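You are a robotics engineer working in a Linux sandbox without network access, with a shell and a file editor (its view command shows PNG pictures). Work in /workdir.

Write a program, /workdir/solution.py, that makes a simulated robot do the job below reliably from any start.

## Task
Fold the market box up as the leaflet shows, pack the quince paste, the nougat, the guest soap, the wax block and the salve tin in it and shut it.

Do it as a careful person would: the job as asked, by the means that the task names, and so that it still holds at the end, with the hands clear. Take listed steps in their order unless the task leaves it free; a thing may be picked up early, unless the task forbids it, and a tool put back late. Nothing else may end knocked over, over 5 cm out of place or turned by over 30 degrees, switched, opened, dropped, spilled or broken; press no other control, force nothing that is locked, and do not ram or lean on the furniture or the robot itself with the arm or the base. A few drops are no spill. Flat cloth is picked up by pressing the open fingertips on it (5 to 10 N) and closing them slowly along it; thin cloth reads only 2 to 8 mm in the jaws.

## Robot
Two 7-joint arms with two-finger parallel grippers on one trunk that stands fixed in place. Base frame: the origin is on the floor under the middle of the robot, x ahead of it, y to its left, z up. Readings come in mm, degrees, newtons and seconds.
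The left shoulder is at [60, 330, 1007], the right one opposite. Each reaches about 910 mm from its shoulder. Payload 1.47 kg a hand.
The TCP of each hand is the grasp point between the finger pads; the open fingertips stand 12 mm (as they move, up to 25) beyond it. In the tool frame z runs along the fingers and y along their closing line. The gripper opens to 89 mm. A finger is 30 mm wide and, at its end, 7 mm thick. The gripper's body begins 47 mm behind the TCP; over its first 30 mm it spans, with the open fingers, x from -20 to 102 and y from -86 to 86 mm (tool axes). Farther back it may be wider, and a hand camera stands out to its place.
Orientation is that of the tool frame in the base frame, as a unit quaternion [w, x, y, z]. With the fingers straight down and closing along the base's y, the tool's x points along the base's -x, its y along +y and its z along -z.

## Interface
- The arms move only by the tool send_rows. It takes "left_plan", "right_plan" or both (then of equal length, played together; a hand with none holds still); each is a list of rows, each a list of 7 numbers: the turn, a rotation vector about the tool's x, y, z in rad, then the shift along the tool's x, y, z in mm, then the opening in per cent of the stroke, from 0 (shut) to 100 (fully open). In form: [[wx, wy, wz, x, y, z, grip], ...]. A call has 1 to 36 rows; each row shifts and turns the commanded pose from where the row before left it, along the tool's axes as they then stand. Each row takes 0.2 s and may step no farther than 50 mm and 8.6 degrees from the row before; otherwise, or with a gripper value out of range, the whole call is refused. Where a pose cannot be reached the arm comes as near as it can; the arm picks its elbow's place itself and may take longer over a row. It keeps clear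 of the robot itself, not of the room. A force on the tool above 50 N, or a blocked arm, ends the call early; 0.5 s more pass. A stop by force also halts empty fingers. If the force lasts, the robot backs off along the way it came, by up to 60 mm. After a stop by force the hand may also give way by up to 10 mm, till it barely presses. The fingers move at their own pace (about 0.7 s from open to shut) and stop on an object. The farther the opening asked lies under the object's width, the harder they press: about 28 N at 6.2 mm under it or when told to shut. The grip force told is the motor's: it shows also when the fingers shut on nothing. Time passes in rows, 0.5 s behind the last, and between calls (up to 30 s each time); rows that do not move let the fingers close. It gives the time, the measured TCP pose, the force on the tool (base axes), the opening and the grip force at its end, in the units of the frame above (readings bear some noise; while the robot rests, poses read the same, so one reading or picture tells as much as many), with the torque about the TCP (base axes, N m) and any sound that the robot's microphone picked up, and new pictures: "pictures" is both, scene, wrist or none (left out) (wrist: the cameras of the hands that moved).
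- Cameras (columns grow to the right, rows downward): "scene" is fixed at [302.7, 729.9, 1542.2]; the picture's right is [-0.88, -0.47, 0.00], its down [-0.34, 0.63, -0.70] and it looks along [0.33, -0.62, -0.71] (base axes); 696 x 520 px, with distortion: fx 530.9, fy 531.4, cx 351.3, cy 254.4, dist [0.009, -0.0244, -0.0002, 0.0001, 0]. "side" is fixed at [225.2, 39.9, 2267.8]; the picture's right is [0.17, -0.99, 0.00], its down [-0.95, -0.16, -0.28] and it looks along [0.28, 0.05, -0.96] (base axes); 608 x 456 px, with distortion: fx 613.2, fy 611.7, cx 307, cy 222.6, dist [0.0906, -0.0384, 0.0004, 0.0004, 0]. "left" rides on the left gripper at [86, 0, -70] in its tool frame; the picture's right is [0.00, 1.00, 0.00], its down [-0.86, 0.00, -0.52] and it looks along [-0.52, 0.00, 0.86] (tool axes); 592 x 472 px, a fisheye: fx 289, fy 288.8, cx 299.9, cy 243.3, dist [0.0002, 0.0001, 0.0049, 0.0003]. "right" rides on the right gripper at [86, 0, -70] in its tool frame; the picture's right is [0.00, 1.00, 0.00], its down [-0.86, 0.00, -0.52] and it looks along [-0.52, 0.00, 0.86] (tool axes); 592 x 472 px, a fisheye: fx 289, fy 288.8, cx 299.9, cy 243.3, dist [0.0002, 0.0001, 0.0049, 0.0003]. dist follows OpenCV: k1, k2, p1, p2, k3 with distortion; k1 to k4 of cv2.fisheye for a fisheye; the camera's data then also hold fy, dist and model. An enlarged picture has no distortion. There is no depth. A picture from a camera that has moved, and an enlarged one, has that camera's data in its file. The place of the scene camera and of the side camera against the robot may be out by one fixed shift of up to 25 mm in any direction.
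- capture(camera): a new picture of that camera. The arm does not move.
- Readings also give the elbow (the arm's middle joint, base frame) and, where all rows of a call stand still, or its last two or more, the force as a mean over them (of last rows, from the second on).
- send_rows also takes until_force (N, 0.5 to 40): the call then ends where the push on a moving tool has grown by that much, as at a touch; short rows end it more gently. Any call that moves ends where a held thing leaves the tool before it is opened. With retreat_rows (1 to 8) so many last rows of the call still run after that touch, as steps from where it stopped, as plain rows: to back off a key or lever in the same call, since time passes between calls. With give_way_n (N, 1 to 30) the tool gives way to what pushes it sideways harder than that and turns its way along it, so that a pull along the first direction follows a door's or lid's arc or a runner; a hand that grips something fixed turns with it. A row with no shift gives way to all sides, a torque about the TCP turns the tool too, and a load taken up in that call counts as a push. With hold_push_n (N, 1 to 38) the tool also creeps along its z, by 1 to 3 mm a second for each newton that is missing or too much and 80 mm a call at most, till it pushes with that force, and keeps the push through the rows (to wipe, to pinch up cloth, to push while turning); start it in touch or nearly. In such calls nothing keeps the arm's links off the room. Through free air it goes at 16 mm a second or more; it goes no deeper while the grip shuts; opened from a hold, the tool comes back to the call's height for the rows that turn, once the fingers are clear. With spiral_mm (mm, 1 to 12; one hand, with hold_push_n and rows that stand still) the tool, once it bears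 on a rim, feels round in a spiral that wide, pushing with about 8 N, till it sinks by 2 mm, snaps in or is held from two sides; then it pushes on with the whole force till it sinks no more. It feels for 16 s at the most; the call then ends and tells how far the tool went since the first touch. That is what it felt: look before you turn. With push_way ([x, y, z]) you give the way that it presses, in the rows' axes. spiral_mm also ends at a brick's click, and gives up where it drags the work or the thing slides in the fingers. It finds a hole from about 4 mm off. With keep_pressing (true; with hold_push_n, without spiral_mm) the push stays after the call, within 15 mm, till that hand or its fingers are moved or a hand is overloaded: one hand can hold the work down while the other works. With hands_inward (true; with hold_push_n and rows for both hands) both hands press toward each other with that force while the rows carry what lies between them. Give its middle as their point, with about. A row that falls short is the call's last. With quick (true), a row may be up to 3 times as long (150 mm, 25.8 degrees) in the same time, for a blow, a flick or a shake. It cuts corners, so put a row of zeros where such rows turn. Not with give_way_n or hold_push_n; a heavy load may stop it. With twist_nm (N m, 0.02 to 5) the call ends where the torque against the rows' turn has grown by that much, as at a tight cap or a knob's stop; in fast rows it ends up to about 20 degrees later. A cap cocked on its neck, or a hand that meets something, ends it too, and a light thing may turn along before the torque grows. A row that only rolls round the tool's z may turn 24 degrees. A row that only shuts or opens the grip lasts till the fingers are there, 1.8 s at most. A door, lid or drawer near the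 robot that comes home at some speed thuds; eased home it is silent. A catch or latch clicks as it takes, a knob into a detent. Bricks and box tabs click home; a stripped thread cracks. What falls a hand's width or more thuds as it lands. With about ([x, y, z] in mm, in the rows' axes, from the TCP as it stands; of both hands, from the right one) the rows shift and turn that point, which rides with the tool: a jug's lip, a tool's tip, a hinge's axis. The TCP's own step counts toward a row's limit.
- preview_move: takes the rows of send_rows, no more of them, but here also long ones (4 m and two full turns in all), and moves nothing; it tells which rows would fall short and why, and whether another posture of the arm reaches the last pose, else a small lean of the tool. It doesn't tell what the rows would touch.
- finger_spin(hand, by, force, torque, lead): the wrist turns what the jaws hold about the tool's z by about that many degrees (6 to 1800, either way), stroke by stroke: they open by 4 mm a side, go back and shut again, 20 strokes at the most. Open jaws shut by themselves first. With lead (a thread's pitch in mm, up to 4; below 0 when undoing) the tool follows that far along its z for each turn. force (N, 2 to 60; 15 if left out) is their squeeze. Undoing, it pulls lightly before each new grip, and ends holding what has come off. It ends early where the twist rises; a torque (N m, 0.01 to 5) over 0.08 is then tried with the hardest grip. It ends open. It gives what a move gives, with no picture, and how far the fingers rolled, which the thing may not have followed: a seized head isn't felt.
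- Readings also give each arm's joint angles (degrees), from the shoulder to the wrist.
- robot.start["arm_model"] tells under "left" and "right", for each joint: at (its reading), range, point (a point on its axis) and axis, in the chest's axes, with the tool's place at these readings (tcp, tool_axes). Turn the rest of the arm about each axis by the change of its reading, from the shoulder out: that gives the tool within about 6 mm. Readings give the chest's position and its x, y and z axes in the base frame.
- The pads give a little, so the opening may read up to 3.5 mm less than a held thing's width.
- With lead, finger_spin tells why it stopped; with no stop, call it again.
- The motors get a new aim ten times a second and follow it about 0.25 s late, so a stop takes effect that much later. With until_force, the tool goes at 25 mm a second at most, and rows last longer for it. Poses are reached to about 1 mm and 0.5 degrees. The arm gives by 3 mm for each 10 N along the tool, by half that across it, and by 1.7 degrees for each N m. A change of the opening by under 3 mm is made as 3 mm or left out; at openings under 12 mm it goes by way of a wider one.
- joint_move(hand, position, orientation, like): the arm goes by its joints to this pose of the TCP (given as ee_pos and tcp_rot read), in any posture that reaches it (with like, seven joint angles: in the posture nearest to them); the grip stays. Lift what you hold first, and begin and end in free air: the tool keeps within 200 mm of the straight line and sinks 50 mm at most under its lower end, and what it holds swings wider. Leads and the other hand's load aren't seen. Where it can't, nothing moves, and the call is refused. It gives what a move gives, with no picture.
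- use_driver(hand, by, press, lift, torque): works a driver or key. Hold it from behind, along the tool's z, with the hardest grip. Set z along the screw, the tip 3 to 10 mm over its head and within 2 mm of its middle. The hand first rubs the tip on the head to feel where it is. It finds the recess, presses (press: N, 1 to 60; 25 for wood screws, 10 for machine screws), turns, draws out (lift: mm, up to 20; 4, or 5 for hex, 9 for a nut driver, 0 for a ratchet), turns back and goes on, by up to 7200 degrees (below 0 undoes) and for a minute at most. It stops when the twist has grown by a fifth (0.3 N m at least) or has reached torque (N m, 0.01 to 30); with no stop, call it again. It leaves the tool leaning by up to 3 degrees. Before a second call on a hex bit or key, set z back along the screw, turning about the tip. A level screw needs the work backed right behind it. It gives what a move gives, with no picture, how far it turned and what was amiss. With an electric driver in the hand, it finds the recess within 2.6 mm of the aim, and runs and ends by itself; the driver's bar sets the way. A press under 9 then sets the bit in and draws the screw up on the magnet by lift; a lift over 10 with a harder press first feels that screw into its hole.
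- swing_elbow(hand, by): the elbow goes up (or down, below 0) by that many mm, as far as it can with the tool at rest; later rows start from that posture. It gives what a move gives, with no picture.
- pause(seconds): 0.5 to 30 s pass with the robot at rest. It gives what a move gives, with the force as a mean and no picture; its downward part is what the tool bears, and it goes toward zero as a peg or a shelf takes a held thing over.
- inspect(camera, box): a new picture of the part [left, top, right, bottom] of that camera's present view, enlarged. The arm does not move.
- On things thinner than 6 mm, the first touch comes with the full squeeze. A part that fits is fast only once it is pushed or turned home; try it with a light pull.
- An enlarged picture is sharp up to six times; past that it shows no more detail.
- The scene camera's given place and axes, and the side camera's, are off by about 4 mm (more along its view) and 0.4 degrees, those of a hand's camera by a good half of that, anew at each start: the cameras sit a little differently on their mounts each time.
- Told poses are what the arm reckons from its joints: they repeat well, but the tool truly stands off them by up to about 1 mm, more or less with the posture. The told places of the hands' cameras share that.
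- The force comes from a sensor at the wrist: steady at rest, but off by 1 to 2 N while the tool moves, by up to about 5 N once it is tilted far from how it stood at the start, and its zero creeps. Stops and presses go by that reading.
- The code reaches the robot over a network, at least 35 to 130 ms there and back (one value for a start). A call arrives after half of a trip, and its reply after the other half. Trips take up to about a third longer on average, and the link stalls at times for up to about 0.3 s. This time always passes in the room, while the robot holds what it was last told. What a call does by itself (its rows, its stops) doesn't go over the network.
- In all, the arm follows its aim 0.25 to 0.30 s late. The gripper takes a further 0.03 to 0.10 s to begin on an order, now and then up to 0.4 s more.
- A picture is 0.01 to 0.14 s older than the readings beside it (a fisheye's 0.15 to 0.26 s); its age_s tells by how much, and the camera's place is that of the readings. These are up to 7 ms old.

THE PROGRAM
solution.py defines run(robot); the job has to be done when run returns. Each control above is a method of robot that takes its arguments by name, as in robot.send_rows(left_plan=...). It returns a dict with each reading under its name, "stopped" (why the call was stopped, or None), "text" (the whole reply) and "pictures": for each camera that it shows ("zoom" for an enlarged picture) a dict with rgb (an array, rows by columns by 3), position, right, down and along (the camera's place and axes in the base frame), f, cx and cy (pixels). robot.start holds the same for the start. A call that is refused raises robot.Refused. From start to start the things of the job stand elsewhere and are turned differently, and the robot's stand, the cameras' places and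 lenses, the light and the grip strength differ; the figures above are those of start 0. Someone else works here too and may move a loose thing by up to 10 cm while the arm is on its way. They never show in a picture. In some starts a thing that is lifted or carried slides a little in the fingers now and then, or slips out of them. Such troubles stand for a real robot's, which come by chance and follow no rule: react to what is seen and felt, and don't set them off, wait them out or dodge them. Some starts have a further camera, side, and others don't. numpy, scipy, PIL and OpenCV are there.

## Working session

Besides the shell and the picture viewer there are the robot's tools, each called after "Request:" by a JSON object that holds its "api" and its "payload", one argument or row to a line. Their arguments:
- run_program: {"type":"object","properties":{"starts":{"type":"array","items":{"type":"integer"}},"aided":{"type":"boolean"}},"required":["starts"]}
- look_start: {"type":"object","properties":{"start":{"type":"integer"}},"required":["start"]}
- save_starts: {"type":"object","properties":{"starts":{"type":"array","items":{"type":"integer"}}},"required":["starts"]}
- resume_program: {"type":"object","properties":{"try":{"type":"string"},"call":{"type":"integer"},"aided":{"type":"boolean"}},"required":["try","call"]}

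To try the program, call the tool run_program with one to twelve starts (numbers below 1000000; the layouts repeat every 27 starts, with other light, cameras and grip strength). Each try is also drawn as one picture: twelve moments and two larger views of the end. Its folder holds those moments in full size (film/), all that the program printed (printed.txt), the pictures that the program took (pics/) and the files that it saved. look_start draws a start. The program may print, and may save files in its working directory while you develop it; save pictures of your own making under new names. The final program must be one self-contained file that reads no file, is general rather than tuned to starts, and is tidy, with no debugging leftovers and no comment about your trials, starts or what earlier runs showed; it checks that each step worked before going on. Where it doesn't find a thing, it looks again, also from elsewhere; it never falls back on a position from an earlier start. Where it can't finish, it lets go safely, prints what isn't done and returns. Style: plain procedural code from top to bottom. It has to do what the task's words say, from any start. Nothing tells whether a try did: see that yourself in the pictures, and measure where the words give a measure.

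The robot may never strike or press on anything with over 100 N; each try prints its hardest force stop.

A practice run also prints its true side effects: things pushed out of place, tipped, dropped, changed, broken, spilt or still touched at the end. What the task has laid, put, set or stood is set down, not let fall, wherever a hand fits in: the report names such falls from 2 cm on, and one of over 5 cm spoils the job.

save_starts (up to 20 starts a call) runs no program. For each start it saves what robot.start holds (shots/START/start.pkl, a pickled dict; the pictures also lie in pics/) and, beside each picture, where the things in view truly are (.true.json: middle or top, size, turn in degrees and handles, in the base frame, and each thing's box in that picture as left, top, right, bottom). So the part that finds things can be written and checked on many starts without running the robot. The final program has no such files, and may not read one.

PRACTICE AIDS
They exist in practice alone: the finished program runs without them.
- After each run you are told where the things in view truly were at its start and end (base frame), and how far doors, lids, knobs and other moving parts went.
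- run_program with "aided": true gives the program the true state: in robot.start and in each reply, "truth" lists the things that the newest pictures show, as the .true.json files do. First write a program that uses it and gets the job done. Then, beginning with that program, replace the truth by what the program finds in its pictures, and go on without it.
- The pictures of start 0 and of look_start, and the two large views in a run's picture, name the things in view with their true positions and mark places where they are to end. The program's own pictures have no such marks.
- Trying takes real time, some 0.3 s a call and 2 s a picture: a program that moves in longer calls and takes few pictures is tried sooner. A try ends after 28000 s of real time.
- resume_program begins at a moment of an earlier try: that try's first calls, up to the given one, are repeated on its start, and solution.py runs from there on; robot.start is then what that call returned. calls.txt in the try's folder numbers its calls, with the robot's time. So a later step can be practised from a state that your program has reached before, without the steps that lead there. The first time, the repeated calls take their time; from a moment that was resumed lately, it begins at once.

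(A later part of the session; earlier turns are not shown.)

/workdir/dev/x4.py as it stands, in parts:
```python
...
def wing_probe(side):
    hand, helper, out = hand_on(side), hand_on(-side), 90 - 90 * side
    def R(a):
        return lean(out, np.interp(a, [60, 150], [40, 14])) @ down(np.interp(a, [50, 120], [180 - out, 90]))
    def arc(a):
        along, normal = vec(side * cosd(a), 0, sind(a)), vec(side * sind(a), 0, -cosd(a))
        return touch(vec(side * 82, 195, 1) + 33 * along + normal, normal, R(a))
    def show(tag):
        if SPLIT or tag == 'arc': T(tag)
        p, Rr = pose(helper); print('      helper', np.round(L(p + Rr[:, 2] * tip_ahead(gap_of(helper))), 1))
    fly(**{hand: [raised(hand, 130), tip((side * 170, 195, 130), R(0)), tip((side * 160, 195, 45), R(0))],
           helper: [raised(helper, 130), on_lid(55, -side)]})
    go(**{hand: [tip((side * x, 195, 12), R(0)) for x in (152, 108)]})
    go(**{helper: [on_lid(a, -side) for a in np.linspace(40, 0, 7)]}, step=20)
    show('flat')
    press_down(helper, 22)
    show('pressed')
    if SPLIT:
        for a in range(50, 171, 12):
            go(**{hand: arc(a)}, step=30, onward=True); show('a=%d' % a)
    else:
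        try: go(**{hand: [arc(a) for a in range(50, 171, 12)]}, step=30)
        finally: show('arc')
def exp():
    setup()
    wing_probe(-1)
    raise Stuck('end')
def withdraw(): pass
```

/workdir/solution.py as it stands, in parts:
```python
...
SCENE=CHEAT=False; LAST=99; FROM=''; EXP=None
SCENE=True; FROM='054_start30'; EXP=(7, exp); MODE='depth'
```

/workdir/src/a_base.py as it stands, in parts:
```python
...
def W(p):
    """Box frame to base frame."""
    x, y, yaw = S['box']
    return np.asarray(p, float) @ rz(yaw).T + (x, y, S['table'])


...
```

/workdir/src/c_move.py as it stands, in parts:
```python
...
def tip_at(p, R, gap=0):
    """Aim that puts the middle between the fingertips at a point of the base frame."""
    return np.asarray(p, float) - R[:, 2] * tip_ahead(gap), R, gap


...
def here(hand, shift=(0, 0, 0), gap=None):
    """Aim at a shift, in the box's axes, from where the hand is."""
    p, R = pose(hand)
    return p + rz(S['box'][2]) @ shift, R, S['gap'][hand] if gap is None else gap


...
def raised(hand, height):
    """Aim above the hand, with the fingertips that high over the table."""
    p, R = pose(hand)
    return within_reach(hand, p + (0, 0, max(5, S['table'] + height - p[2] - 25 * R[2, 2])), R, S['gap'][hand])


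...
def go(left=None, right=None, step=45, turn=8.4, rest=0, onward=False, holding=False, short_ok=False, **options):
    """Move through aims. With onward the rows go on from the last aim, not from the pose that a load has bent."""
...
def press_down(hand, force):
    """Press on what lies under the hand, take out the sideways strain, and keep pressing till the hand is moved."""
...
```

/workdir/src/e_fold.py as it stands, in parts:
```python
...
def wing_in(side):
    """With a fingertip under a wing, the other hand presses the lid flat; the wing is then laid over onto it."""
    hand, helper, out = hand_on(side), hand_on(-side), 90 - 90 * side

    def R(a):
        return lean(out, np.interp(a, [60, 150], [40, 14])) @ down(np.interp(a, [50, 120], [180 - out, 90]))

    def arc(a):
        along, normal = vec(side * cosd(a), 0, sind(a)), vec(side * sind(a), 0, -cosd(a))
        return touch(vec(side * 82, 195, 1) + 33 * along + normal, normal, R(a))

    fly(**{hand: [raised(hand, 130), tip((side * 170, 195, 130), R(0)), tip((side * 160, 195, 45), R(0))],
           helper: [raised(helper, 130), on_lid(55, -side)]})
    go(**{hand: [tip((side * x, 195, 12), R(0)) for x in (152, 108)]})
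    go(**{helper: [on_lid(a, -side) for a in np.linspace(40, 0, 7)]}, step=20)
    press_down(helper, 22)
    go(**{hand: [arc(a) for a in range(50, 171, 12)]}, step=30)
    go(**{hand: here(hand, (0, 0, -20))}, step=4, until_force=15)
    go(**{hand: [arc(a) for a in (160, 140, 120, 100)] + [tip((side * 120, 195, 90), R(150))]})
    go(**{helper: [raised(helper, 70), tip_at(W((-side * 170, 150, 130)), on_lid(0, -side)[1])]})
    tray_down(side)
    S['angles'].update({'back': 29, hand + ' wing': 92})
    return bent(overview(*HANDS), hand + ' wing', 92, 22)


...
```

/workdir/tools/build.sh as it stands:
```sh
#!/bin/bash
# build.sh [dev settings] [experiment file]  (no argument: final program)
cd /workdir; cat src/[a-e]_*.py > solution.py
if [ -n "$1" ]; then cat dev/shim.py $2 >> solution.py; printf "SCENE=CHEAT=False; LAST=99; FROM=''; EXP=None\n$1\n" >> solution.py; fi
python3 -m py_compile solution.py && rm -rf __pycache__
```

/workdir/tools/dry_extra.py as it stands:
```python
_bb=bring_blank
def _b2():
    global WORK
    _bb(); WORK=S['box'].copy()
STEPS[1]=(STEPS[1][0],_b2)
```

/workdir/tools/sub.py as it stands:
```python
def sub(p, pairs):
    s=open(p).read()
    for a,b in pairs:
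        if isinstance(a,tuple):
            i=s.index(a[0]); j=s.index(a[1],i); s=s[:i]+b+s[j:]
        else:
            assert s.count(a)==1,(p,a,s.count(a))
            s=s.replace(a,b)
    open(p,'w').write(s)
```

```bash
cd /workdir && grep -v "^#" runs/071_start143/log.txt | cut -c1-260 | head -16
```

```text
==== STEP 7 exp after call 216  wall 0
start 350.1 l [-109.5, 194.6, 11.2] F[-2.5, 0.7, -5.1] M[-0.02, 0.17, -0.02] g0.0 gf21.6 r [19.7, 187.1, 10.5] F[1.3, -4.5, 19.7] M[-0.57, -0.08, -0.02] g56.4 gf5.5
propped dz=0 350.9 l [-110.2, 194.6, 10.8] F[-3.0, 1.0, -6.0] M[-0.02, 0.18, -0.01] g0.0 gf21.1 r [19.8, 187.2, 10.0] F[0.2, -4.4, 22.8] M[-0.54, -0.05, 0.02] g56.7 gf7.0
propped dz=3 351.7 l [-110.4, 194.3, 10.4] F[-3.6, 0.4, -6.2] M[-0.02, 0.22, -0.03] g0.0 gf22.2 r [19.8, 186.9, 9.4] F[0.3, -5.0, 24.1] M[-0.52, -0.06, -0.06] g57.4 gf7.9
propped dz=6 352.5 l [-109.9, 194.5, 12.2] F[-3.2, -0.3, -0.1] M[0.02, 0.16, -0.02] g0.0 gf21.6 r [19.8, 187.3, 7.9] F[1.0, -5.8, 27.3] M[-0.6, -0.09, -0.02] g57.7 gf8.2
propped dz=9 353.3 l [-109.8, 194.5, 12.5] F[-3.2, -0.2, -0.3] M[0.03, 0.13, 0.0] g0.0 gf20.5 r [19.7, 187.6, 7.7] F[2.0, -7.7, 31.3] M[-0.74, -0.15, 0.02] g58.3 gf10.3
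propped dz=12 354.6 l [-109.7, 194.6, 12.7] F[-3.1, -0.0, 0.0] M[0.02, 0.15, -0.01] g0.0 gf20.8 r [20.0, 187.8, 7.7] F[3.1, -9.5, 34.6] M[-0.96, -0.17, 0.01] g58.0 gf11.9
propped dz=15 355.4 l [-109.4, 194.6, 12.9] F[-3.1, 0.1, -0.3] M[0.02, 0.11, -0.01] g0.0 gf20.9 r [19.9, 187.8, 7.6] F[3.6, -9.9, 37.7] M[-1.06, -0.18, 0.03] g58.3 gf12.6
arc 358.9 l [-78.9, 186.4, 30.2] F[-1.7, 0.2, 0.9] M[-0.02, 0.06, -0.01] g0.0 gf22.1 r [19.9, 187.5, 7.7] F[0.7, -5.7, 27.1] M[-0.65, -0.07, -0.08] g56.7 gf8.6
flat dz=0 359.7 l [-78.8, 186.4, 29.3] F[-1.3, 0.1, 1.8] M[0.06, -0.02, 0.0] g0.0 gf21.7 r [20.0, 187.3, 7.9] F[-0.8, -2.6, 19.1] M[-0.42, 0.03, -0.09] g55.5 gf5.7
flat dz=3 360.5 l [-79.1, 186.2, 29.0] F[-1.4, 0.8, 1.4] M[0.02, -0.01, 0.0] g0.0 gf21.5 r [19.9, 187.2, 7.9] F[-0.1, -4.1, 22.6] M[-0.51, -0.0, -0.1] g56.1 gf5.7
flat dz=6 361.2 l [-79.1, 186.2, 29.0] F[-1.5, 0.8, 1.4] M[0.06, 0.04, 0.02] g0.0 gf22.1 r [19.9, 187.3, 7.7] F[0.7, -5.7, 26.7] M[-0.63, -0.08, -0.06] g56.7 gf8.2
flat dz=9 362.0 l [-79.0, 186.0, 28.9] F[-1.6, 1.0, 1.0] M[0.04, 0.05, 0.02] g0.0 gf22.1 r [19.9, 187.5, 7.6] F[2.0, -7.5, 31.2] M[-0.78, -0.13, -0.02] g57.7 gf10.3
end 362.0 l [-79.0, 186.0, 28.9] F[-1.6, 1.0, 1.0] M[0.04, 0.05, 0.02] g0.0 gf22.1 r [19.9, 187.5, 7.6] F[2.0, -7.5, 31.2] M[-0.78, -0.13, -0.02] g57.7 gf10.3
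   T end box at (4,8,3.0) tilt29 lw=118 flap=45 lbe=89 back=29 rw=92 ls=90 rbe=86 rs=89 | L F[-2,1,1] M[0.04,0.05,0.02] g0.0 R F[2,-8,31] M[-0.78,-0.13,-0.02] g57.7
Traceback (most recent call last):
```

```bash
cd /workdir && python3 - <<'E'
import sys; sys.path.insert(0,'tools')
from sub import sub
sub('src/e_fold.py', [("""    press_down(helper, 22)
    go(**{hand: [arc(a) for a in range(50, 171, 12)]}, step=30)
""","""    press_down(helper, 22)
    go(**{helper: here(helper, (0, 0, -9))}, step=2)
    go(**{hand: [arc(50), arc(62), arc(74)]}, step=3)
    go(**{hand: [arc(a) for a in range(86, 171, 12)]}, step=30, onward=True)
"""),("[raised(helper, 70), tip_at(W((-side * 170, 150, 130))","[raised(helper, 80), tip_at(W((-side * 170, 150, 140))")])
s=open('dev/x4.py').read()
s=s.replace("    wing_probe(-1)\n","    wing_in(-1)\n")
open('dev/x4.py','w').write(s)
E
tools/build.sh "SCENE=True; FROM='054_start30'; EXP=(7, exp); DX=0; DY=0; SPLIT=False" dev/x4.py
```

```text
(no output)
```

Request:
{"api": "resume_program", "payload": {
  "try": "065_start143",
  "call": 205,
  "aided": true
}}

```text
start 143: the program ran to its end; ended at 373 s after 19 calls; force stops 0; side effects: none; picture: runs/072_start143/film.png
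truly, at the start (base frame, mm): market box middle [675.0, 152.0, 741.0], turned 41.0 degrees; quince paste middle [539.0, -154.0, 750.0], turned -1.0 degrees; market box inside top [674.0, 153.0, 742.0], turned 41.0 degrees; nougat middle [671.0, -293.0, 750.0], turned -161.0 degrees; guest soap middle [830.0, -161.0, 750.0], turned 70.0 degrees; wax block middle [555.0, 451.0, 750.0], turned -24.0 degrees; salve tin middle [670.0, 522.0, 750.0], turned 84.0 degrees; market box left lid wing middle [472.0, 228.0, 741.0], turned to 0.0 degrees (shut 90.0, open 0.0); market box lid middle [551.0, 293.0, 741.0], turned to -0.0 degrees (shut 90.0, open 0.0); market box lid flap middle [493.0, 358.0, 741.0], turned to 0.0 degrees (shut 90.0, open 0.0); market box left back ear middle [528.0, 150.0, 741.0], turned to 0.0 degrees (shut 90.0, open 0.0); market box back wall middle [611.0, 224.0, 741.0], turned to -0.0 degrees (shut 90.0, open 0.0); market box right lid wing middle [625.0, 362.0, 741.0], turned to 0.0 degrees (shut 90.0, open 0.0); market box right back ear middle [695.0, 297.0, 741.0], turned to 0.0 degrees (shut 90.0, open 0.0); market box left side middle [591.0, 78.0, 741.0], turned to -0.0 degrees (shut 90.0, open 0.0); market box right side middle [758.0, 226.0, 741.0], turned to -0.0 degrees (shut 90.0, open 0.0)
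truly, at the end (base frame, mm): market box middle [477.0, 39.0, 741.0], turned -86.0 degrees; quince paste middle [536.0, -200.0, 750.0], turned 20.0 degrees; market box inside top [479.0, 39.0, 742.0], turned -86.0 degrees; nougat middle [671.0, -293.0, 750.0], turned -161.0 degrees; guest soap middle [830.0, -161.0, 750.0], turned 70.0 degrees; wax block middle [555.0, 451.0, 750.0], turned -24.0 degrees; salve tin middle [670.0, 522.0, 750.0], turned 84.0 degrees; market box left lid wing middle [635.0, 132.0, 819.0], turned to 93.3 degrees (shut 90.0, open 0.0); market box right lid wing middle [647.0, -30.0, 819.0], turned to 92.2 degrees (shut 90.0, open 0.0); market box lid flap middle [710.0, 56.0, 854.0], turned to 45.1 degrees (shut 90.0, open 0.0); market box lid middle [648.0, 51.0, 801.0], turned to -0.8 degrees (shut 90.0, open 0.0); market box right back ear middle [551.0, -15.0, 767.0], turned to 86.5 degrees (shut 90.0, open 0.0); market box left back ear middle [541.0, 102.0, 766.0], turned to 89.3 degrees (shut 90.0, open 0.0); market box right side middle [483.0, -48.0, 767.0], turned to 88.9 degrees (shut 90.0, open 0.0); market box left side middle [471.0, 125.0, 767.0], turned to 90.0 degrees (shut 90.0, open 0.0); market box back wall middle [569.0, 46.0, 754.0], turned to 31.0 degrees (shut 90.0, open 0.0)
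truly, parts that move: market box left lid wing turns from 90 (shut) to 0 (open) degrees: 0 at the start, 0 to 172 on the way, 93.3 at the end; market box lid turns from 90 (shut) to 0 (open) degrees: -0 at the start, -0.8 to 0.2 on the way, -0.8 at the end; market box lid flap turns from 90 (shut) to 0 (open) degrees: 0 at the start, 0 to 45.2 on the way, 45.1 at the end; market box left back ear turns from 90 (shut) to 0 (open) degrees: 0 at the start, 0 to 89.5 on the way, 89.3 at the end; market box back wall turns from 90 (shut) to 0 (open) degrees: -0 at the start, -0 to 31 on the way, 31 at the end; market box right lid wing turns from 90 (shut) to 0 (open) degrees: 0 at the start, 0 to 92.3 on the way, 92.2 at the end; market box right back ear turns from 90 (shut) to 0 (open) degrees: 0 at the start, 0 to 86.5 on the way, 86.5 at the end; market box left side turns from 90 (shut) to 0 (open) degrees: -0 at the start, -0 to 90.1 on the way, 90 at the end
Stopped: end. Not done: experiment, setting the box back on the table, packing the goods, shutting the box.
wall 97 sim 371
```

```bash
cd /workdir && cat runs/072_start143/log.txt | cut -c1-200 | head -22
```

```text
==== STEP 7 exp after call 216  wall 0
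   T start box at (0,0,0.0) tilt0 flap=45 lbe=90 back=30 rw=92 ls=90 rbe=86 rs=89 | L F[0,0,0] M[0.01,-0.0,-0.01] g0.0 R F[0,0,-1] M[-0.03,0.01,0.0] g0.0
#219 344s wing_in L[-161,196,45] F[0,0,0] g0.0 R[23,123,126] F[0,0,0] g53.9 
#220 346s wing_in L[-109,195,11] F[0,0,0] g0.0 
#221 348s wing_in R[20,187,17] F[1,-2,11] g55.2 
#222 349s press_down R[19,188,11] F[1,-4,15] g55.5 
#223 350s press_down R[19,188,10] F[3,-5,20] g56.4 
#224 352s wing_in R[19,189,8] F[5,-7,28] g57.7 
#225 355s wing_in L[-102,193,23] F[-2,0,-1] g0.0 
#226 358s wing_in L[-44,194,10] F[0,-1,2] g0.0 
#227 359s wing_in L[-45,196,9] F[-1,-1,4] g0.0 stopped in row 5 (left hand): touch
#228 362s wing_in L[-120,194,88] F[0,0,0] g0.0 
#229 364s wing_in R[169,150,138] F[0,0,-1] g0.0 
#230 370s tray_down L[0,8,10] F[0,0,0] g0.0 
#231 371s from_above L[-100,82,251] F[0,0,0] g0.0 R[101,78,250] F[0,0,-1] g0.0 
   fit @overview L0 0.63 [476.5, 39.0, -86.0] z739.8 moved [-2.5, -5.0, 3.0] err(-0.1,-0.5,0.0) tilt0 
   fit @bent L0 0.62 [476.5, 39.0, -85.8] z739.8 moved [-0.0, -0.0, 0.1] err(-0.1,-0.5,0.2) tilt0 
   scan L0 left wing 78 true 93.3
Traceback (most recent call last):
  File "solution.py", line 1965, in f
    try: step()
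         ~~~~^^
```

```bash
cd /workdir && grep -h "scan L" runs/05[2-9]*/log.txt | awk '{n=$3; if ($4 !~ /^-?[0-9]/) n=n" "$4; if ($5 !~ /^-?[0-9]/ && $5 != "true") n=n" "$5; for(i=1;i<=NF;i++) if($i=="true") v=$(i-1); a[n]=a[n]" "v} END{for(k in a) print k":"a[k]}' | cut -c1-330; cat src/b_see.py | sed -n 1,235p
```

```text
right wing: 76 76 94 92 90 68 76 92 90 76 76 94 94 92 76 96 96 74 94 96 76 92 92 76 92 94 90
left front ear: 90 96 98 100 98 94 80 94 82 86 80 92 88 98 94 90 98 92 94 90 92 82 96 88 88 96 86
lid: 90 90 92 92 90 90 90 90 46 92 32 90 90 82 92 92 92 92 90 92 90 90 90 90 92 90 92
left back ear: 92 90 92 90 96 88 92 90 92 90 92 94 88 88 92 92 92 92 88 90 90 92 90 94 94 94 90
right back ear: 88 88 90 88 90 90 88 94 92 90 86 94 92 92 88 92 92 92 90 92 88 90 94 92 90 86 94
right side: 68 70 70 70 70 72 72 70 70 68 72 68 68 72 70 70 68 68 66 68 68 68 68 70 72 72 72
back: 32 32 32 32 32 34 34 32 32 34 32 32 32 32 32 32 32 32 32 32 32 32 32 32 32 32 32
left wing: 96 76 90 92 92 76 100 90 96 96 94 76 94 94 88 90 94 94 96 90 76 90 90 96 96 94
right front ear: 84 84 82 86 92 80 96 98 88 98 92 88 82 78 96 94 88 92 92 86 94 86 96 98 90 82 82
left side: 68 68 70 70 70 68 68 70 68 68 68 70 68 70 68 68 68 70 70 70 68 68 68 68 68 68 70
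flap: 48 40 44 46 40 40 54 40 52 46 40 42 42 48 44 54 48 40 54 40 50 40 54 40 52 44

# ---------------------------------------------------------------- cameras

def camera(view, errors=None):
    """Place and axes (right, down, along as columns) of a view, less the error of the camera's mount."""
    e = (S['mount'] if errors is None else errors)[view['hand']]
    return view['position'] + view['axes'] @ e[:3], view['axes'] @ cv2.Rodrigues(np.radians(e[3:]))[0]


def pixels(view, local):
    """Fisheye projection of points given in the camera's axes."""
    x, y, z = np.moveaxis(local, -1, 0)
    r = np.hypot(x, y) + 1e-9
    t = np.arctan2(r, z)
    t = t * np.polyval([*view['dist'][::-1], 1], np.minimum(t, 1.5) ** 2) / r
    return np.stack([view['cx'] + view['f'] * x * t, view['cy'] + view['fy'] * y * t], -1)


def project(view, points, errors=None):
    position, axes = camera(view, errors)
    return pixels(view, (points - position) @ axes)


def sample(image, uv):
    flat = uv.reshape(-1, uv.shape[-2], 2).astype(np.float32)
    values = cv2.remap(image, flat[..., 0], flat[..., 1], cv2.INTER_LINEAR)
    return values.reshape(uv.shape[:-1] + image.shape[2:])


def pose(hand, reply=None):
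    reply = reply or S['reply']
    w, x, y, z = reply[hand + '_tcp_rot']
    return vec(*reply[hand + '_ee_pos']), Rotation.from_quat([x, y, z, w]).as_matrix()


def other(hand):
    return HANDS[hand == 'left']


def make_view(hand, reply):
    """A hand camera's picture, with what the robot itself hides in it."""
    view = dict(reply['pictures'][hand], hand=hand)
    view['position'] = vec(*view['position'])
    view['axes'] = np.column_stack([view['right'], view['down'], view['along']])
    view['log'] = np.log(view['rgb'].astype(np.float32) + 4)
    height, width = view['rgb'].shape[:2]
    clear = np.zeros((height, width), np.uint8)
    cv2.circle(clear, (int(view['cx']), int(view['cy'])), int(view['f'] * 1.0), 1, -1)
    p, R = pose(hand, reply)
    steps = np.stack(np.meshgrid(*[np.linspace(0, 1, 5)] * 3), -1).reshape(-1, 3)
    for low, high in hand_blocks(reply[hand + '_finger_gap']):
        local = ((low - 1.5 + steps * (high - low + 3)) @ R.T + p - view['position']) @ view['axes']
        cv2.fillConvexPoly(clear, cv2.convexHull(pixels(view, local).astype(np.int32)), 0)
    clear[:3] = clear[-3:] = 0
    view['clear'] = clear
    p, R = pose(other(hand), reply)
    gap = reply[other(hand) + '_finger_gap']
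    wrist, elbow = p - 247 * R[:, 2], vec(*reply[other(hand) + '_elbow'])
    view['arm'] = [(p + R @ (0, s * y, z), r) for s in (-1, 1)
                   for y, z, r in ((gap / 2 + 3, 12, 20), (gap / 2 + 7, -12, 24), (gap / 2 + 15, -40, 40))]
    view['arm'] += [(p + R @ (0, 0, -z), 62) for z in (90, 130, 170, 210)] + [(p + R @ (90, 0, -85), 35)]
    view['arm'] += [(wrist + (elbow - wrist) * s, 75) for s in np.linspace(0, 1, 7)]
    return view


def visible(view, points):
    """Which points are in the picture and not behind the robot."""
    seen = sample(view['clear'].astype(np.float32), project(view, points)) > .99
    rays = points - view['position']
    length = np.linalg.norm(rays, axis=-1)
    for centre, radius in view['arm']:
        along = np.clip(rays @ (centre - view['position']) / length ** 2, 0, 1)
        seen &= np.linalg.norm(along[..., None] * rays + view['position'] - centre, axis=-1) > radius
    return seen


def grid(x0, x1, y0, y1, step, height=0):
    """Points of a level plane; rows run along x and columns along y."""
    x, y = np.meshgrid(np.arange(x0, x1, step), np.arange(y0, y1, step), indexing='ij')
    return np.stack([x, y, np.full(x.shape, S['table'] + height)], -1).astype(float)


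def tones(view, points):
    """Brightness, redness and yellowness at points, as logarithms against the table's wood."""
    if 'wood' not in view:
        near = edge_x(0) + 20 if 'edge' in S else 540
        spots = grid(near, 1000, -450, 550, 12)
        bare = room(spots) > 5 if 'room' in S else spots[..., 0] < near + 260
        values = sample(view['log'], project(view, spots))[visible(view, spots) & bare]
        if len(values) < 30:
            raise Stuck('the table is not in view')
        low, high = np.percentile(values[:, 1], [15, 50])
        view['wood'] = np.median(values[(values[:, 1] >= low) & (values[:, 1] <= high)], 0)
    r, g, b = np.moveaxis(sample(view['log'], project(view, points)) - view['wood'], -1, 0)
    return np.stack([g, r - g, g - b], -1)


def plan_view(views, points):
    """The views' tones merged at the points, the nearer camera counting more, and where any view saw."""
    total, weight = 0, 0
    for view in views:
        w = visible(view, points) * (400 / np.linalg.norm(points - view['position'], axis=-1)) ** 8
        total, weight = total + w[..., None] * tones(view, points), weight + w
    return total / (weight[..., None] + 1e-12), weight > 0


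# ---------------------------------------------------------------- finding the box

def model_edges(view, angles, names):
    """The named panels' edge points that the view sees, as {name: (flat points, flat normals)}."""
    places = folded(angles)
    eye = L(view['position'])
    chosen = {}
    for name in names:
        R, t = places[name]
        points, normals, free = EDGES[name]
        children = [n for n in PANELS if PANELS[n][0] == name] + [name] * (name != 'base')
        for child in children:
            _, point, axis, _ = PANELS[child]
            on_hinge = abs((points[:, :2] - point) @ (axis[1], -axis[0])) < 1
            free = free | on_hinge & (abs(angles.get(child, 0)) > 40)
        if abs((R @ (0, 0, 1))[2]) < .9:
            free = free | ~on_blank(points[:, :2] + 1.5 * normals[:, :2])
        facing = unit(eye - points @ R.T - t) @ R[:, 2]
        points = points + np.outer(np.sign(facing), (0, 0, .9))
        placed = points @ R.T + t
        seen = free & visible(view, W(placed))
        for cover, (Q, u) in places.items():
            if cover != name:
                a, b = (eye - u) @ Q, (placed - u) @ Q
                crossing = a[2] / (a[2] - b[:, 2] + 1e-9)
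                hit = (crossing > 0) & (crossing < 1) & (abs(b[:, 2]) > 1.5)
                seen &= ~(hit & inside(PANELS[cover][3], a + crossing[:, None] * (b - a)))
        if seen.any():
            chosen[name] = (points[seen], normals[seen])
    return chosen


def place_edges(chosen, angles, box, table):
    """Base-frame points and normals of chosen edges."""
    places = folded(angles)
    points = np.vstack([p @ places[n][0].T + places[n][1] for n, (p, _) in chosen.items()])
    normals = np.vstack([v @ places[n][0].T for n, (_, v) in chosen.items()])
    tangents = np.vstack([np.cross(v, (0, 0, 1)) @ places[n][0].T for n, (_, v) in chosen.items()])
    R = rz(box[2])
    return points @ R.T + (box[0], box[1], table), normals @ R.T, tangents @ R.T


def across(view, points, normals, tangents):
    """Picture places of edge points and the picture directions that lead across the edge, off the card."""
    uv = project(view, points)
    way = unit(project(view, points + tangents) - uv)[:, ::-1] * (1, -1)
    return uv, way * np.where(((project(view, points + normals) - uv) * way).sum(1) < 0, -1, 1)[:, None]


def edge_steps(view, uv, way, reach):
    """Offsets along each way, and how steeply the brightness falls there."""
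    offsets = np.arange(-reach - 2, reach + 2.1, .5)
    line = uv[:, None] + offsets[:, None] * way[:, None]
    aside = way[:, None, ::-1] * (1, -1)
    green = view['rgb'][..., 1].astype(np.float32)
    profile = sum(sample(green, line + k * aside) for k in (-1.2, 0, 1.2)) / 3 + 8
    fall = (profile[:, 2:-6] + profile[:, 3:-5] - profile[:, 5:-3] - profile[:, 6:-2])
    return offsets[4:-4], fall / (profile[:, :-8] + profile[:, 8:])


def fit_box(views, names, hinges=(), reaches=(8, 4, 2.5, 2), calibrate=False):
    """Move the box's model, with the named hinges, onto the edges in the views. Gives the share that is found."""
    angles = S['angles']
    prior = np.r_[S['box'], 0, [angles.get(h, 0) for h in hinges]]
    spread = np.r_[30, 30, 15, .5, [12] * len(hinges)]
    now = prior.copy()
    if calibrate:
        now = np.r_[now, S['table'], S['mount']['left'], S['mount']['right']]
        prior = np.r_[prior, S['table'], np.zeros(12)]
        spread = np.r_[spread, S['table doubt'], ([2] * 3 + [.25] * 3) * 2]

    def unpack(v):
        bent = dict(angles, **dict(zip(hinges, v[4:])))
        if calibrate:
            return v[:3], bent, v[-13], {'left': v[-12:-6], 'right': v[-6:]}
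        return v[:3], bent, S['table'], S['mount']

    def misses(v):
        box, bent, table, mount = unpack(v)
        parts = [((project(view, place_edges(chosen, bent, box, table)[0], mount) - target) * way).sum(1) + v[3]
                 for view, chosen, target, way, *_ in matches]
        return np.concatenate(parts)

    def residuals(v):
        return np.r_[misses(v) * weights, (v - prior) / spread * 1.5]

    share = 0
    for reach in reaches:
        matches = []
        for view in views:
            chosen = model_edges(view, angles, names)
            if chosen:
                edges = place_edges(chosen, angles, S['box'], S['table'])
                uv, way = across(view, *edges)
                offsets, fall = edge_steps(view, uv, way, reach)
                flat = edges[0][:, 2] < S['table'] + 3
                fall = np.where(flat[:, None], fall, np.maximum(fall, -.7 * fall))
                best = (np.minimum(fall, .2) + .1 * fall - .06 * (offsets / reach) ** 2).argmax(1)
                near = np.maximum(fall, 0) ** 4 * (abs(offsets - offsets[best, None]) < 1.3) + 1e-12
                shift = (near * offsets).sum(1) / near.sum(1)
                strength = np.clip((fall[np.arange(len(best)), best] - .03) / .07, 0, 1)
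                near = np.maximum(view['f'] * 1.4 / np.linalg.norm(edges[0] - view['position'], axis=1), 1.2)
                matches.append((view, chosen, uv + way * shift[:, None], way, strength, near))
        if sum(len(m[2]) for m in matches) < 20:
            return 0
        strength = np.concatenate([m[4] for m in matches])
        for scale in (reach, reach / 2, max(.5, reach / 4)):
            weights = strength / np.sqrt(1 + (misses(now) / scale) ** 2)
            now = least_squares(residuals, now, method='lm', x_scale=spread, max_nfev=3 * len(now) + 4).x
        S['box'], bent, S['table'], S['mount'] = unpack(now)
        angles.update(bent)
        share = np.mean((abs(misses(now)) < np.concatenate([m[5] for m in matches])) & (strength > .3))
    return share


def carried_by(hinge):
    """A panel and all the panels that turn with it."""
    names = [hinge]
    for name, (parent, *_) in PANELS.items():
        names += [name] * (parent in names)
    return names


def scan_hinge(views, hinge):
    """The angle, out of all that a hinge may have, at which the views best show the edges that turn with it."""
    scores = []
    for a in range(0, 121, 2):
        angles, found = dict(S['angles'], **{hinge: a}), [[]]
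        for view in views:
```

```bash
cd /workdir && sed -i "s/hand + ' wing', 92, 22)/hand + ' wing', 92, 27)/" src/e_fold.py && sed -n 235,430p src/b_see.py
```

```text
        for view in views:
            chosen = model_edges(view, angles, carried_by(hinge))
            if chosen:
                _, fall = edge_steps(view, *across(view, *place_edges(chosen, angles, S['box'], S['table'])), 3)
                found.append(np.clip((np.maximum(fall, -.7 * fall).max(1) - .03) / .1, 0, 1))
        found = np.concatenate(found)
        scores.append(((found - .35).sum() / np.sqrt(len(found) + 10), a))
    return max(scores)[1]


def search_box(views):
    """Search around the box's last place for where its outline stands out light from the table."""
    shifts = np.stack(np.meshgrid(*[np.arange(-126, 127, 6.)] * 2, [0]), -1).reshape(-1, 1, 3)
    chosen = [model_edges(view, S['angles'], PANELS) for view in views]
    found = []
    for turn in range(-30, 31, 3):
        score = np.zeros(len(shifts))
        for view, edges in zip(views, chosen):
            if edges:
                turned = S['box'] + (0, 0, turn)
                points, normals, _ = (v[::3] for v in place_edges(edges, S['angles'], turned, S['table']))
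                light = np.where(view['clear'], cv2.GaussianBlur(view['log'][..., 1], (0, 0), 2), np.nan)
                light = np.pad(light[:-1, :-1].astype(np.float32), ((0, 1), (0, 1)), constant_values=np.nan)
                inner, outer = (sample(light, project(view, points + s * normals + shifts)) for s in (-5, 5))
                score += np.clip(np.nan_to_num(inner - outer) * (outer > 0), -.4, .4).sum(1)
        found.append((score.max(), *shifts[score.argmax(), 0, :2], turn))
    S['box'] = S['box'] + max(found)[1:]
    return fit_box(views, PANELS, reaches=(12, 8, 4, 2.5, 2))


def find_blank(views):
    """Search the whole table for the flat blank. Gives the share of its outline that is found."""
    step = 5
    points = grid(200, 1050, -600, 700, step)
    tone, seen = plan_view(views, points)
    card = (seen * np.clip(np.minimum((tone[..., 0] - .35) / .15, (.01 - tone[..., 1]) / .04), -1, 1))
    around = np.stack(np.meshgrid(*[np.arange(-70, 71) * step] * 2, indexing='ij'), -1)
    found = []
    for yaw in range(0, 360, 4):
        shape = on_blank(around @ rz(yaw)[:2, :2]).astype(np.uint8)
        stencil = 2.6 * shape - 1.6 * cv2.dilate(shape, np.ones((11, 11), np.uint8))
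        score = cv2.filter2D(card, -1, stencil, borderType=cv2.BORDER_CONSTANT)
        at = np.unravel_index(score.argmax(), score.shape)
        found.append((score[at], *points[at][:2], wrap(yaw)))
    first = max(found)
    second = max(f for f in found if abs(wrap(f[3] - first[3])) > 90)
    fits = []
    for _, *box in (first, second):
        set_box(*box)
        fits.append((fit_box(views, PANELS, reaches=(10, 5, 3)), *S['box']))
    set_box(*max(fits)[1:])
    return fit_box(views, PANELS, reaches=(3, 2), calibrate=True)


# ---------------------------------------------------------------- the table

def edge_x(y):
    """Where the table's near edge lies."""
    return S['edge'][0] + S['edge'][1] * y


def find_edge(views):
    """Find the table's near edge, where the redder floor gives way to the wood. Gives how clear it is."""
    step = 2
    points = grid(250, 640, -330, 450, step)
    local = L(points)[..., :2]
    card = cv2.dilate(on_blank(local).astype(np.uint8), np.ones((9, 9), np.uint8)) > 0
    total = np.zeros(points.shape[:2], np.float32)
    for view in views:
        tone = tones(view, points)
        good = visible(view, points) & ~card & (points[..., 0] < view['position'][0] + 10)
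        floor = np.clip(np.hypot(tone[..., 1], tone[..., 2]) / .09, 0, 1).astype(np.float32)
        change = cv2.filter2D(floor, -1, np.repeat([[1.], [-1.]], 10, 0) / 10)
        total += change * cv2.erode(good.astype(np.uint8), np.ones((21, 1), np.uint8))
    rows, columns = np.indices(total.shape).astype(np.float32)
    lines = []
    for slope in np.arange(-.25, .25, .004):
        score = cv2.remap(total, columns, rows + np.float32(slope * points[..., 1] / step), cv2.INTER_LINEAR).mean(1)
        lines.append((score.max(), points[score.argmax(), 0, 0] - step / 2, slope))
    score, *S['edge'] = max(lines)
    return score


def map_table(views):
    """How far each spot of the table is from anything that is not bare wood, the box or one of the goods."""
    points = grid(200, 1100, -700, 800, 4)
    free = np.zeros(points.shape[:2], bool)
    for view in views:
        tone = tones(view, points)
        free |= visible(view, points) & (tone[..., 0] < .45) & (np.hypot(tone[..., 1], tone[..., 2]) < .075)
    free |= cv2.dilate(on_blank(L(points)[..., :2]).astype(np.uint8), np.ones((5, 5), np.uint8)) > 0
    for x, y, _ in S['goods'].values():
        free |= np.hypot(points[..., 0] - x, points[..., 1] - y) < 48
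    free = cv2.medianBlur(free.astype(np.uint8), 7)
    free[points[..., 0] < edge_x(points[..., 1]) + 15] = 1
    _, parts, stats, _ = cv2.connectedComponentsWithStats(1 - free)
    free[stats[parts, cv2.CC_STAT_AREA] < 150] = 1
    S['room'] = 4 * (cv2.distanceTransform(free, cv2.DIST_L2, 5) - cv2.distanceTransform(1 - free, cv2.DIST_L2, 5))


def room(points):
    """Distance from the leaflet, the wall and the table's ends."""
    cells = np.round((np.asarray(points)[..., :2] - (200, -700)) / 4).astype(int)
    cells = np.clip(cells, 0, np.array(S['room'].shape) - 1)
    return S['room'][cells[..., 0], cells[..., 1]]


# ---------------------------------------------------------------- the goods

def block(length, width):
    return vec(length / 2, width / 2) * [(1, 1), (-1, 1), (-1, -1), (1, -1)]


def regular(corners, radius):
    a = np.arange(corners) * 360 / corners
    return radius * np.column_stack([cosd(a), sind(a)])


HEIGHT = 20
# A good's outline and the turn that repeats it; the outline, hue and least depth of its coloured face, and how far
# down the colour goes; the ways to grip it as (bearing of the closing line, width), the first of them for packing;
# its place in the box.
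GOODS = {
    'quince paste': dict(outline=block(70, 36), repeat=180, face=block(70, 36), hue=(10, 48), depth=.3, skirt=20,
                         grips=((90, 36), (0, 70)), slot=(39, -27)),
    'nougat': dict(outline=block(70, 34), repeat=180, face=block(70, 34), hue=(130, 195), depth=.24, skirt=20,
                   grips=((90, 34), (0, 70)), slot=(-39, -27)),
    'wax block': dict(outline=regular(6, 24), repeat=60, face=regular(6, 24), hue=(60, 110), depth=.3, skirt=20,
                      grips=((0, 42),), slot=(-52, 25)),
    'salve tin': dict(outline=regular(24, 23), repeat=15, face=regular(24, 23), hue=(335, 368), depth=.42, skirt=7,
                      grips=((0, 46),), slot=(52, 25)),
    'guest soap': dict(outline=block(56, 40), repeat=180, face=block(40, 28), hue=(205, 250), depth=.26, skirt=0,
                       grips=((0, 56), (90, 40)), slot=(0, 30))}


def colour_mask(name, tone):
    hue = np.degrees(np.arctan2(tone[..., 2], tone[..., 1]))
    low, high = GOODS[name]['hue']
    mask = ((hue - low) % 360 < high - low) & (np.hypot(tone[..., 1], tone[..., 2]) > GOODS[name]['depth'])
    return mask & (tone[..., 0] > (-.4 if name == 'guest soap' else -1.4))


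def outside_silhouette(outline, skirt, points, place, eye):
    """How far points of the level of its top lie outside a good's silhouette; eye is relative to that level."""
    top = outline @ rz(place[2])[:2, :2].T + place[:2]
    foot = eye[:2] + (top - eye[:2]) * eye[2] / (eye[2] + skirt)
    sides = np.roll(top, -1, 0) - top
    normals = unit(np.vstack([sides, eye[:2] - place[:2], place[:2] - eye[:2]]))[:, ::-1] * (1, -1)
    return (points @ normals.T - (np.vstack([top, foot]) @ normals.T).max(0)).max(1)


def spot_good(name, view, points):
    """The best match for a good in a plan view: (misfit, [x, y, yaw]), or None."""
    good, step = GOODS[name], points[1, 0, 0] - points[0, 0, 0]
    tone, seen = tones(view, points), visible(view, points) & (points[..., 0] > edge_x(points[..., 1]) - 20)
    mask = (colour_mask(name, tone) & seen).astype(np.uint8)
    mask = cv2.morphologyEx(mask, cv2.MORPH_OPEN, np.ones((2, 2), np.uint8), anchor=(0, 0), borderValue=0)
    mask = np.pad(mask[:-1, :-1], ((1, 0), (1, 0)))
    _, parts = cv2.connectedComponents(cv2.dilate(mask, np.ones((int(8 / step) | 1,) * 2, np.uint8)))
    sure = cv2.erode(seen.astype(np.uint8), np.ones((5, 5), np.uint8), borderValue=0)
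    area = cv2.contourArea(good['face'].astype(np.float32))
    eye = view['position'] - (0, 0, points[0, 0, 2])

    def outside(place):
        return outside_silhouette(good['face'], good['skirt'], rim, place, eye)

    matches = []
    for part in np.flatnonzero(np.bincount((parts * mask).ravel())[1:] * step ** 2 > .2 * area) + 1:
        hull = cv2.convexHull(cv2.findNonZero((parts == part) * mask))
        filled = cv2.fillConvexPoly(np.zeros_like(mask), hull, 1)
        border = (filled > cv2.erode(filled, np.ones((3, 3), np.uint8))) & (mask > 0)
        rim = points[border & (sure > 0)][:, :2]
        around = cv2.dilate(filled, np.ones((5, 5), np.uint8)) > filled
        on_white = np.median(tone[around][:, 0]) > max(.15, np.median(tone[filled > 0][:, 0]) + .06)
        sized = .45 < cv2.contourArea(hull) * step ** 2 / area < 2.4 and len(rim) * step > 60
        if sized and (on_white or name != 'guest soap'):
            middle = points[filled > 0][:, :2].mean(0)
            start = min((vec(*middle, a) for a in range(0, good['repeat'], 15)), key=lambda v: np.std(outside(v)))
            fit = least_squares(lambda v: np.r_[outside(v) - v[3], .1 * len(rim) ** .5 * v[3]],
                                np.r_[start, 0], loss='soft_l1', max_nfev=25)
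            misfit = np.mean(abs(fit.fun)) + .4 * abs(fit.x[3]) + 3 * (1 - len(rim) / border.sum())
            matches.append((misfit, fit.x[:3]))
    return min(matches, key=lambda m: m[0], default=None)


def find_goods(views, names, points):
    """Look for goods within a plan grid at the level of their tops. Gives {name: [x, y, yaw]}."""
    found = {}
    for view in views:
        for name in names:
            match = spot_good(name, view, points)
            if match and match[0] < 3.5:
                misfit = match[0] + np.linalg.norm(match[1][:2] - view['position'][:2]) / 300
                found[name] = min(found.get(name, (np.inf,)), (misfit, match[1]), key=lambda m: m[0])
    return {name: place for name, (_, place) in found.items()}
```

```bash
cd /workdir && tools/build.sh && awk 'length>120' solution.py; python3 tools/dry.py 0 20 | tail -3; cp solution.py bak/solution_v3.py; cp -r src bak/src_073; grep -c "_D\b\|SCENE" solution.py
```

```text
0 x407 y40 n 280 t378 jm 5 | 
20 x491 y40 n 314 t405 jm 6 | 
0
```

Request:
{"api": "run_program", "payload": {
  "starts": [162,163,164,167,169,170,175,176,180,182,187,188]
}}

```text
start 162: the program ran to its end; ended at 505 s after 303 calls; force stops 0; side effects: none; picture: runs/073_start162/film.png
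truly, at the start (base frame, mm): market box middle [598.0, 13.0, 741.0], turned -31.0 degrees; quince paste middle [572.0, -224.0, 750.0], turned 167.0 degrees; market box inside top [599.0, 14.0, 742.0], turned -31.0 degrees; nougat middle [752.0, -178.0, 750.0], turned -158.0 degrees; guest soap middle [674.0, -334.0, 750.0], turned 112.0 degrees; wax block middle [673.0, 368.0, 750.0], turned 31.0 degrees; salve tin middle [662.0, 502.0, 750.0], turned 63.0 degrees; market box inner wall middle [519.0, -117.0, 741.0], turned to -0.0 degrees (shut 90.0, open 0.0); market box wall top middle [533.0, -93.0, 741.0], turned to -0.0 degrees (shut 90.0, open 0.0); market box left back ear middle [553.0, 152.0, 741.0], turned to 0.0 degrees (shut 90.0, open 0.0); market box front wall middle [548.0, -69.0, 741.0], turned to -0.0 degrees (shut 90.0, open 0.0); market box left front ear middle [452.0, -12.0, 741.0], turned to -0.0 degrees (shut 90.0, open 0.0); market box left side middle [503.0, 71.0, 741.0], turned to -0.0 degrees (shut 90.0, open 0.0); market box left lid wing middle [611.0, 229.0, 741.0], turned to 0.0 degrees (shut 90.0, open 0.0); market box right front ear middle [642.0, -128.0, 741.0], turned to -0.0 degrees (shut 90.0, open 0.0); market box back wall middle [648.0, 95.0, 741.0], turned to -0.0 degrees (shut 90.0, open 0.0)
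truly, at the end (base frame, mm): market box middle [525.0, -16.0, 741.0], turned 0.0 degrees; quince paste middle [565.0, -43.0, 752.0], turned 0.0 degrees; market box inside top [525.0, -14.0, 742.0], turned 0.0 degrees; nougat middle [487.0, -47.0, 752.0], turned 2.0 degrees; guest soap middle [527.0, 16.0, 752.0], turned -91.0 degrees; wax block middle [470.0, 10.0, 752.0], turned 58.0 degrees; salve tin middle [579.0, 8.0, 752.0], turned 46.0 degrees; market box wall top middle [525.0, -84.0, 792.0], turned to 84.6 degrees (shut 90.0, open 0.0); market box left front ear middle [468.0, -84.0, 766.0], turned to 89.6 degrees (shut 90.0, open 0.0); market box front wall middle [525.0, -87.0, 767.0], turned to 89.5 degrees (shut 90.0, open 0.0); market box inner wall middle [525.0, -81.0, 767.0], turned to 94.6 degrees (shut 90.0, open 0.0); market box lid flap middle [525.0, -77.0, 767.0], turned to 86.4 degrees (shut 90.0, open 0.0); market box left back ear middle [467.0, 52.0, 766.0], turned to 89.5 degrees (shut 90.0, open 0.0); market box right front ear middle [582.0, -84.0, 767.0], turned to 89.6 degrees (shut 90.0, open 0.0); market box back wall middle [525.0, 56.0, 767.0], turned to 88.0 degrees (shut 90.0, open 0.0); market box right back ear middle [584.0, 52.0, 767.0], turned to 89.5 degrees (shut 90.0, open 0.0)
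truly, parts that move: market box inner wall turns from 90 (shut) to 0 (open) degrees: -0 at the start, -0 to 107.4 on the way, 94.6 at the end; market box wall top turns from 90 (shut) to 0 (open) degrees: -0 at the start, -0.1 to 99.3 on the way, 84.6 at the end; market box left back ear turns from 90 (shut) to 0 (open) degrees: 0 at the start, -6 to 170.2 on the way, 89.5 at the end; market box front wall turns from 90 (shut) to 0 (open) degrees: -0 at the start, -0.7 to 91 on the way, 89.5 at the end; market box left front ear turns from 90 (shut) to 0 (open) degrees: -0 at the start, -6 to 168.9 on the way, 89.6 at the end; market box left side turns from 90 (shut) to 0 (open) degrees: -0 at the start, -0 to 139.3 on the way, 90.2 at the end; market box left lid wing turns from 90 (shut) to 0 (open) degrees: 0 at the start, 0 to 172 on the way, 92.7 at the end; market box right front ear turns from 90 (shut) to 0 (open) degrees: -0 at the start, -5 to 169.6 on the way, 89.6 at the end
The box is folded, packed and shut.

start 163: the program ran to its end; ended at 16 s after 5 calls; force stops 0; side effects: none; picture: runs/073_start163/film.png
truly, at the start (base frame, mm): market box middle [585.0, 69.0, 741.0], turned -15.0 degrees; quince paste middle [573.0, -157.0, 750.0], turned -180.0 degrees; market box inside top [586.0, 70.0, 742.0], turned -15.0 degrees; nougat middle [709.0, -175.0, 750.0], turned -174.0 degrees; guest soap middle [467.0, -119.0, 750.0], turned -143.0 degrees; wax block middle [618.0, 461.0, 750.0], turned 120.0 degrees; salve tin middle [523.0, 412.0, 750.0], turned -89.0 degrees; market box left lid wing middle [537.0, 280.0, 741.0], turned to 0.0 degrees (shut 90.0, open 0.0); market box lid flap middle [657.0, 334.0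, 741.0], turned to 0.0 degrees (shut 90.0, open 0.0); market box lid middle [634.0, 250.0, 741.0], turned to 0.0 degrees (shut 90.0, open 0.0); market box left back ear middle [503.0, 190.0, 741.0], turned to 0.0 degrees (shut 90.0, open 0.0); market box left front ear middle [452.0, 4.0, 741.0], turned to -0.0 degrees (shut 90.0, open 0.0); market box back wall middle [610.0, 162.0, 741.0], turned to -0.0 degrees (shut 90.0, open 0.0); market box right lid wing middle [733.0, 227.0, 741.0], turned to 0.0 degrees (shut 90.0, open 0.0); market box inner wall middle [546.0, -78.0, 741.0], turned to -0.0 degrees (shut 90.0, open 0.0); market box wall top middle [553.0, -51.0, 741.0], turned to -0.0 degrees (shut 90.0, open 0.0)
truly, at the end (base frame, mm): market box middle [585.0, 69.0, 741.0], turned -15.0 degrees; quince paste middle [573.0, -157.0, 750.0], turned -180.0 degrees; market box inside top [586.0, 70.0, 742.0], turned -15.0 degrees; nougat middle [709.0, -175.0, 750.0], turned -174.0 degrees; guest soap middle [467.0, -119.0, 750.0], turned -143.0 degrees; wax block middle [618.0, 461.0, 750.0], turned 120.0 degrees; salve tin middle [523.0, 412.0, 750.0], turned -89.0 degrees; market box left lid wing middle [537.0, 280.0, 741.0], turned to 0.0 degrees (shut 90.0, open 0.0); market box left back ear middle [503.0, 190.0, 741.0], turned to 0.0 degrees (shut 90.0, open 0.0); market box lid flap middle [657.0, 334.0, 741.0], turned to 0.0 degrees (shut 90.0, open 0.0); market box lid middle [634.0, 250.0, 741.0], turned to 0.0 degrees (shut 90.0, open 0.0); market box left side middle [477.0, 98.0, 741.0], turned to 0.0 degrees (shut 90.0, open 0.0); market box back wall middle [610.0, 162.0, 741.0], turned to -0.0 degrees (shut 90.0, open 0.0); market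 box inner wall middle [546.0, -78.0, 741.0], turned to -0.0 degrees (shut 90.0, open 0.0); market box right lid wing middle [733.0, 227.0, 741.0], turned to 0.0 degrees (shut 90.0, open 0.0); market box wall top middle [553.0, -51.0, 741.0], turned to -0.0 degrees (shut 90.0, open 0.0)
truly, parts that move: market box left lid wing turns from 90 (shut) to 0 (open) degrees: 0 at the start, 0 to 0 on the way, 0 at the end; market box lid flap turns from 90 (shut) to 0 (open) degrees: 0 at the start, 0 to 0 on the way, 0 at the end; market box lid turns from 90 (shut) to 0 (open) degrees: 0 at the start, 0 to 0 on the way, 0 at the end; market box left back ear turns from 90 (shut) to 0 (open) degrees: 0 at the start, 0 to 0 on the way, 0 at the end; market box left front ear turns from 90 (shut) to 0 (open) degrees: -0 at the start, -0 to -0 on the way, -0 at the end; market box back wall turns from 90 (shut) to 0 (open) degrees: -0 at the start, -0 to -0 on the way, -0 at the end; market box right lid wing turns from 90 (shut) to 0 (open) degrees: 0 at the start, 0 to 0 on the way, 0 at the end; market box inner wall turns from 90 (shut) to 0 (open) degrees: -0 at the start, -0 to -0 on the way, -0 at the end
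Stopped: left hand out of reach, approached as far as the arm can: row 20 (row 20: joint 7 at its end (1 is at the shoulder); short by 0.0 mm and 5.0 degrees). Not done: finding the things, bringing the blank to the table's edge, folding up the side walls, folding in the ears, folding and locking the front wall, folding up the back wall, folding the lid's flap, folding the lid's wings, setting the box back on the table, packing the goods, shutting the box.

start 164: the program ran to its end; ended at 571 s after 322 calls; force stops 0; side effects: none; picture: runs/073_start164/film.png
truly, at the start (base frame, mm): market box middle [583.0, 140.0, 741.0], turned 143.0 degrees; quince paste middle [482.0, -309.0, 750.0], turned 31.0 degrees; market box inside top [582.0, 139.0, 742.0], turned 143.0 degrees; nougat middle [602.0, -261.0, 750.0], turned -73.0 degrees; guest soap middle [681.0, -291.0, 750.0], turned -156.0 degrees; wax block middle [498.0, 378.0, 750.0], turned -94.0 degrees; salve tin middle [556.0, 549.0, 750.0], turned -21.0 degrees; market box right side middle [494.0, 207.0, 741.0], turned to 0.0 degrees (shut 90.0, open 0.0); market box lid flap middle [419.0, -80.0, 741.0], turned to 0.0 degrees (shut 90.0, open 0.0); market box right back ear middle [437.0, 130.0, 741.0], turned to 0.0 degrees (shut 90.0, open 0.0); market box right front ear middle [552.0, 284.0, 741.0], turned to -0.0 degrees (shut 90.0, open 0.0); market box left lid wing middle [550.0, -74.0, 741.0], turned to 0.0 degrees (shut 90.0, open 0.0); market box lid middle [471.0, -10.0, 741.0], turned to -0.0 degrees (shut 90.0, open 0.0); market box right lid wing middle [388.0, 48.0, 741.0], turned to 0.0 degrees (shut 90.0, open 0.0); market box back wall middle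 [526.0, 63.0, 741.0], turned to -0.0 degrees (shut 90.0, open 0.0); market box front wall middle [641.0, 217.0, 741.0], turned to -0.0 degrees (shut 90.0, open 0.0)
truly, at the end (base frame, mm): market box middle [525.0, -16.0, 741.0], turned 0.0 degrees; quince paste middle [564.0, -44.0, 752.0], turned -180.0 degrees; market box inside top [525.0, -15.0, 742.0], turned 0.0 degrees; nougat middle [488.0, -45.0, 752.0], turned -177.0 degrees; guest soap middle [529.0, 14.0, 752.0], turned 90.0 degrees; wax block middle [473.0, 10.0, 752.0], turned -120.0 degrees; salve tin middle [579.0, 8.0, 752.0], turned -46.0 degrees; market box wall top middle [525.0, -84.0, 792.0], turned to 84.5 degrees (shut 90.0, open 0.0); market box left front ear middle [468.0, -84.0, 766.0], turned to 89.6 degrees (shut 90.0, open 0.0); market box front wall middle [525.0, -87.0, 767.0], turned to 89.5 degrees (shut 90.0, open 0.0); market box inner wall middle [525.0, -81.0, 767.0], turned to 94.6 degrees (shut 90.0, open 0.0); market box lid flap middle [525.0, -77.0, 770.0], turned to 87.5 degrees (shut 90.0, open 0.0); market box left back ear middle [466.0, 52.0, 766.0], turned to 90.0 degrees (shut 90.0, open 0.0); market box right front ear middle [582.0, -84.0, 767.0], turned to 89.6 degrees (shut 90.0, open 0.0); market box back wall middle [525.0, 55.0, 767.0], turned to 88.0 degrees (shut 90.0, open 0.0); market box left lid wing middle [444.0, -13.0, 772.0], turned to 93.1 degrees (shut 90.0, open 0.0)
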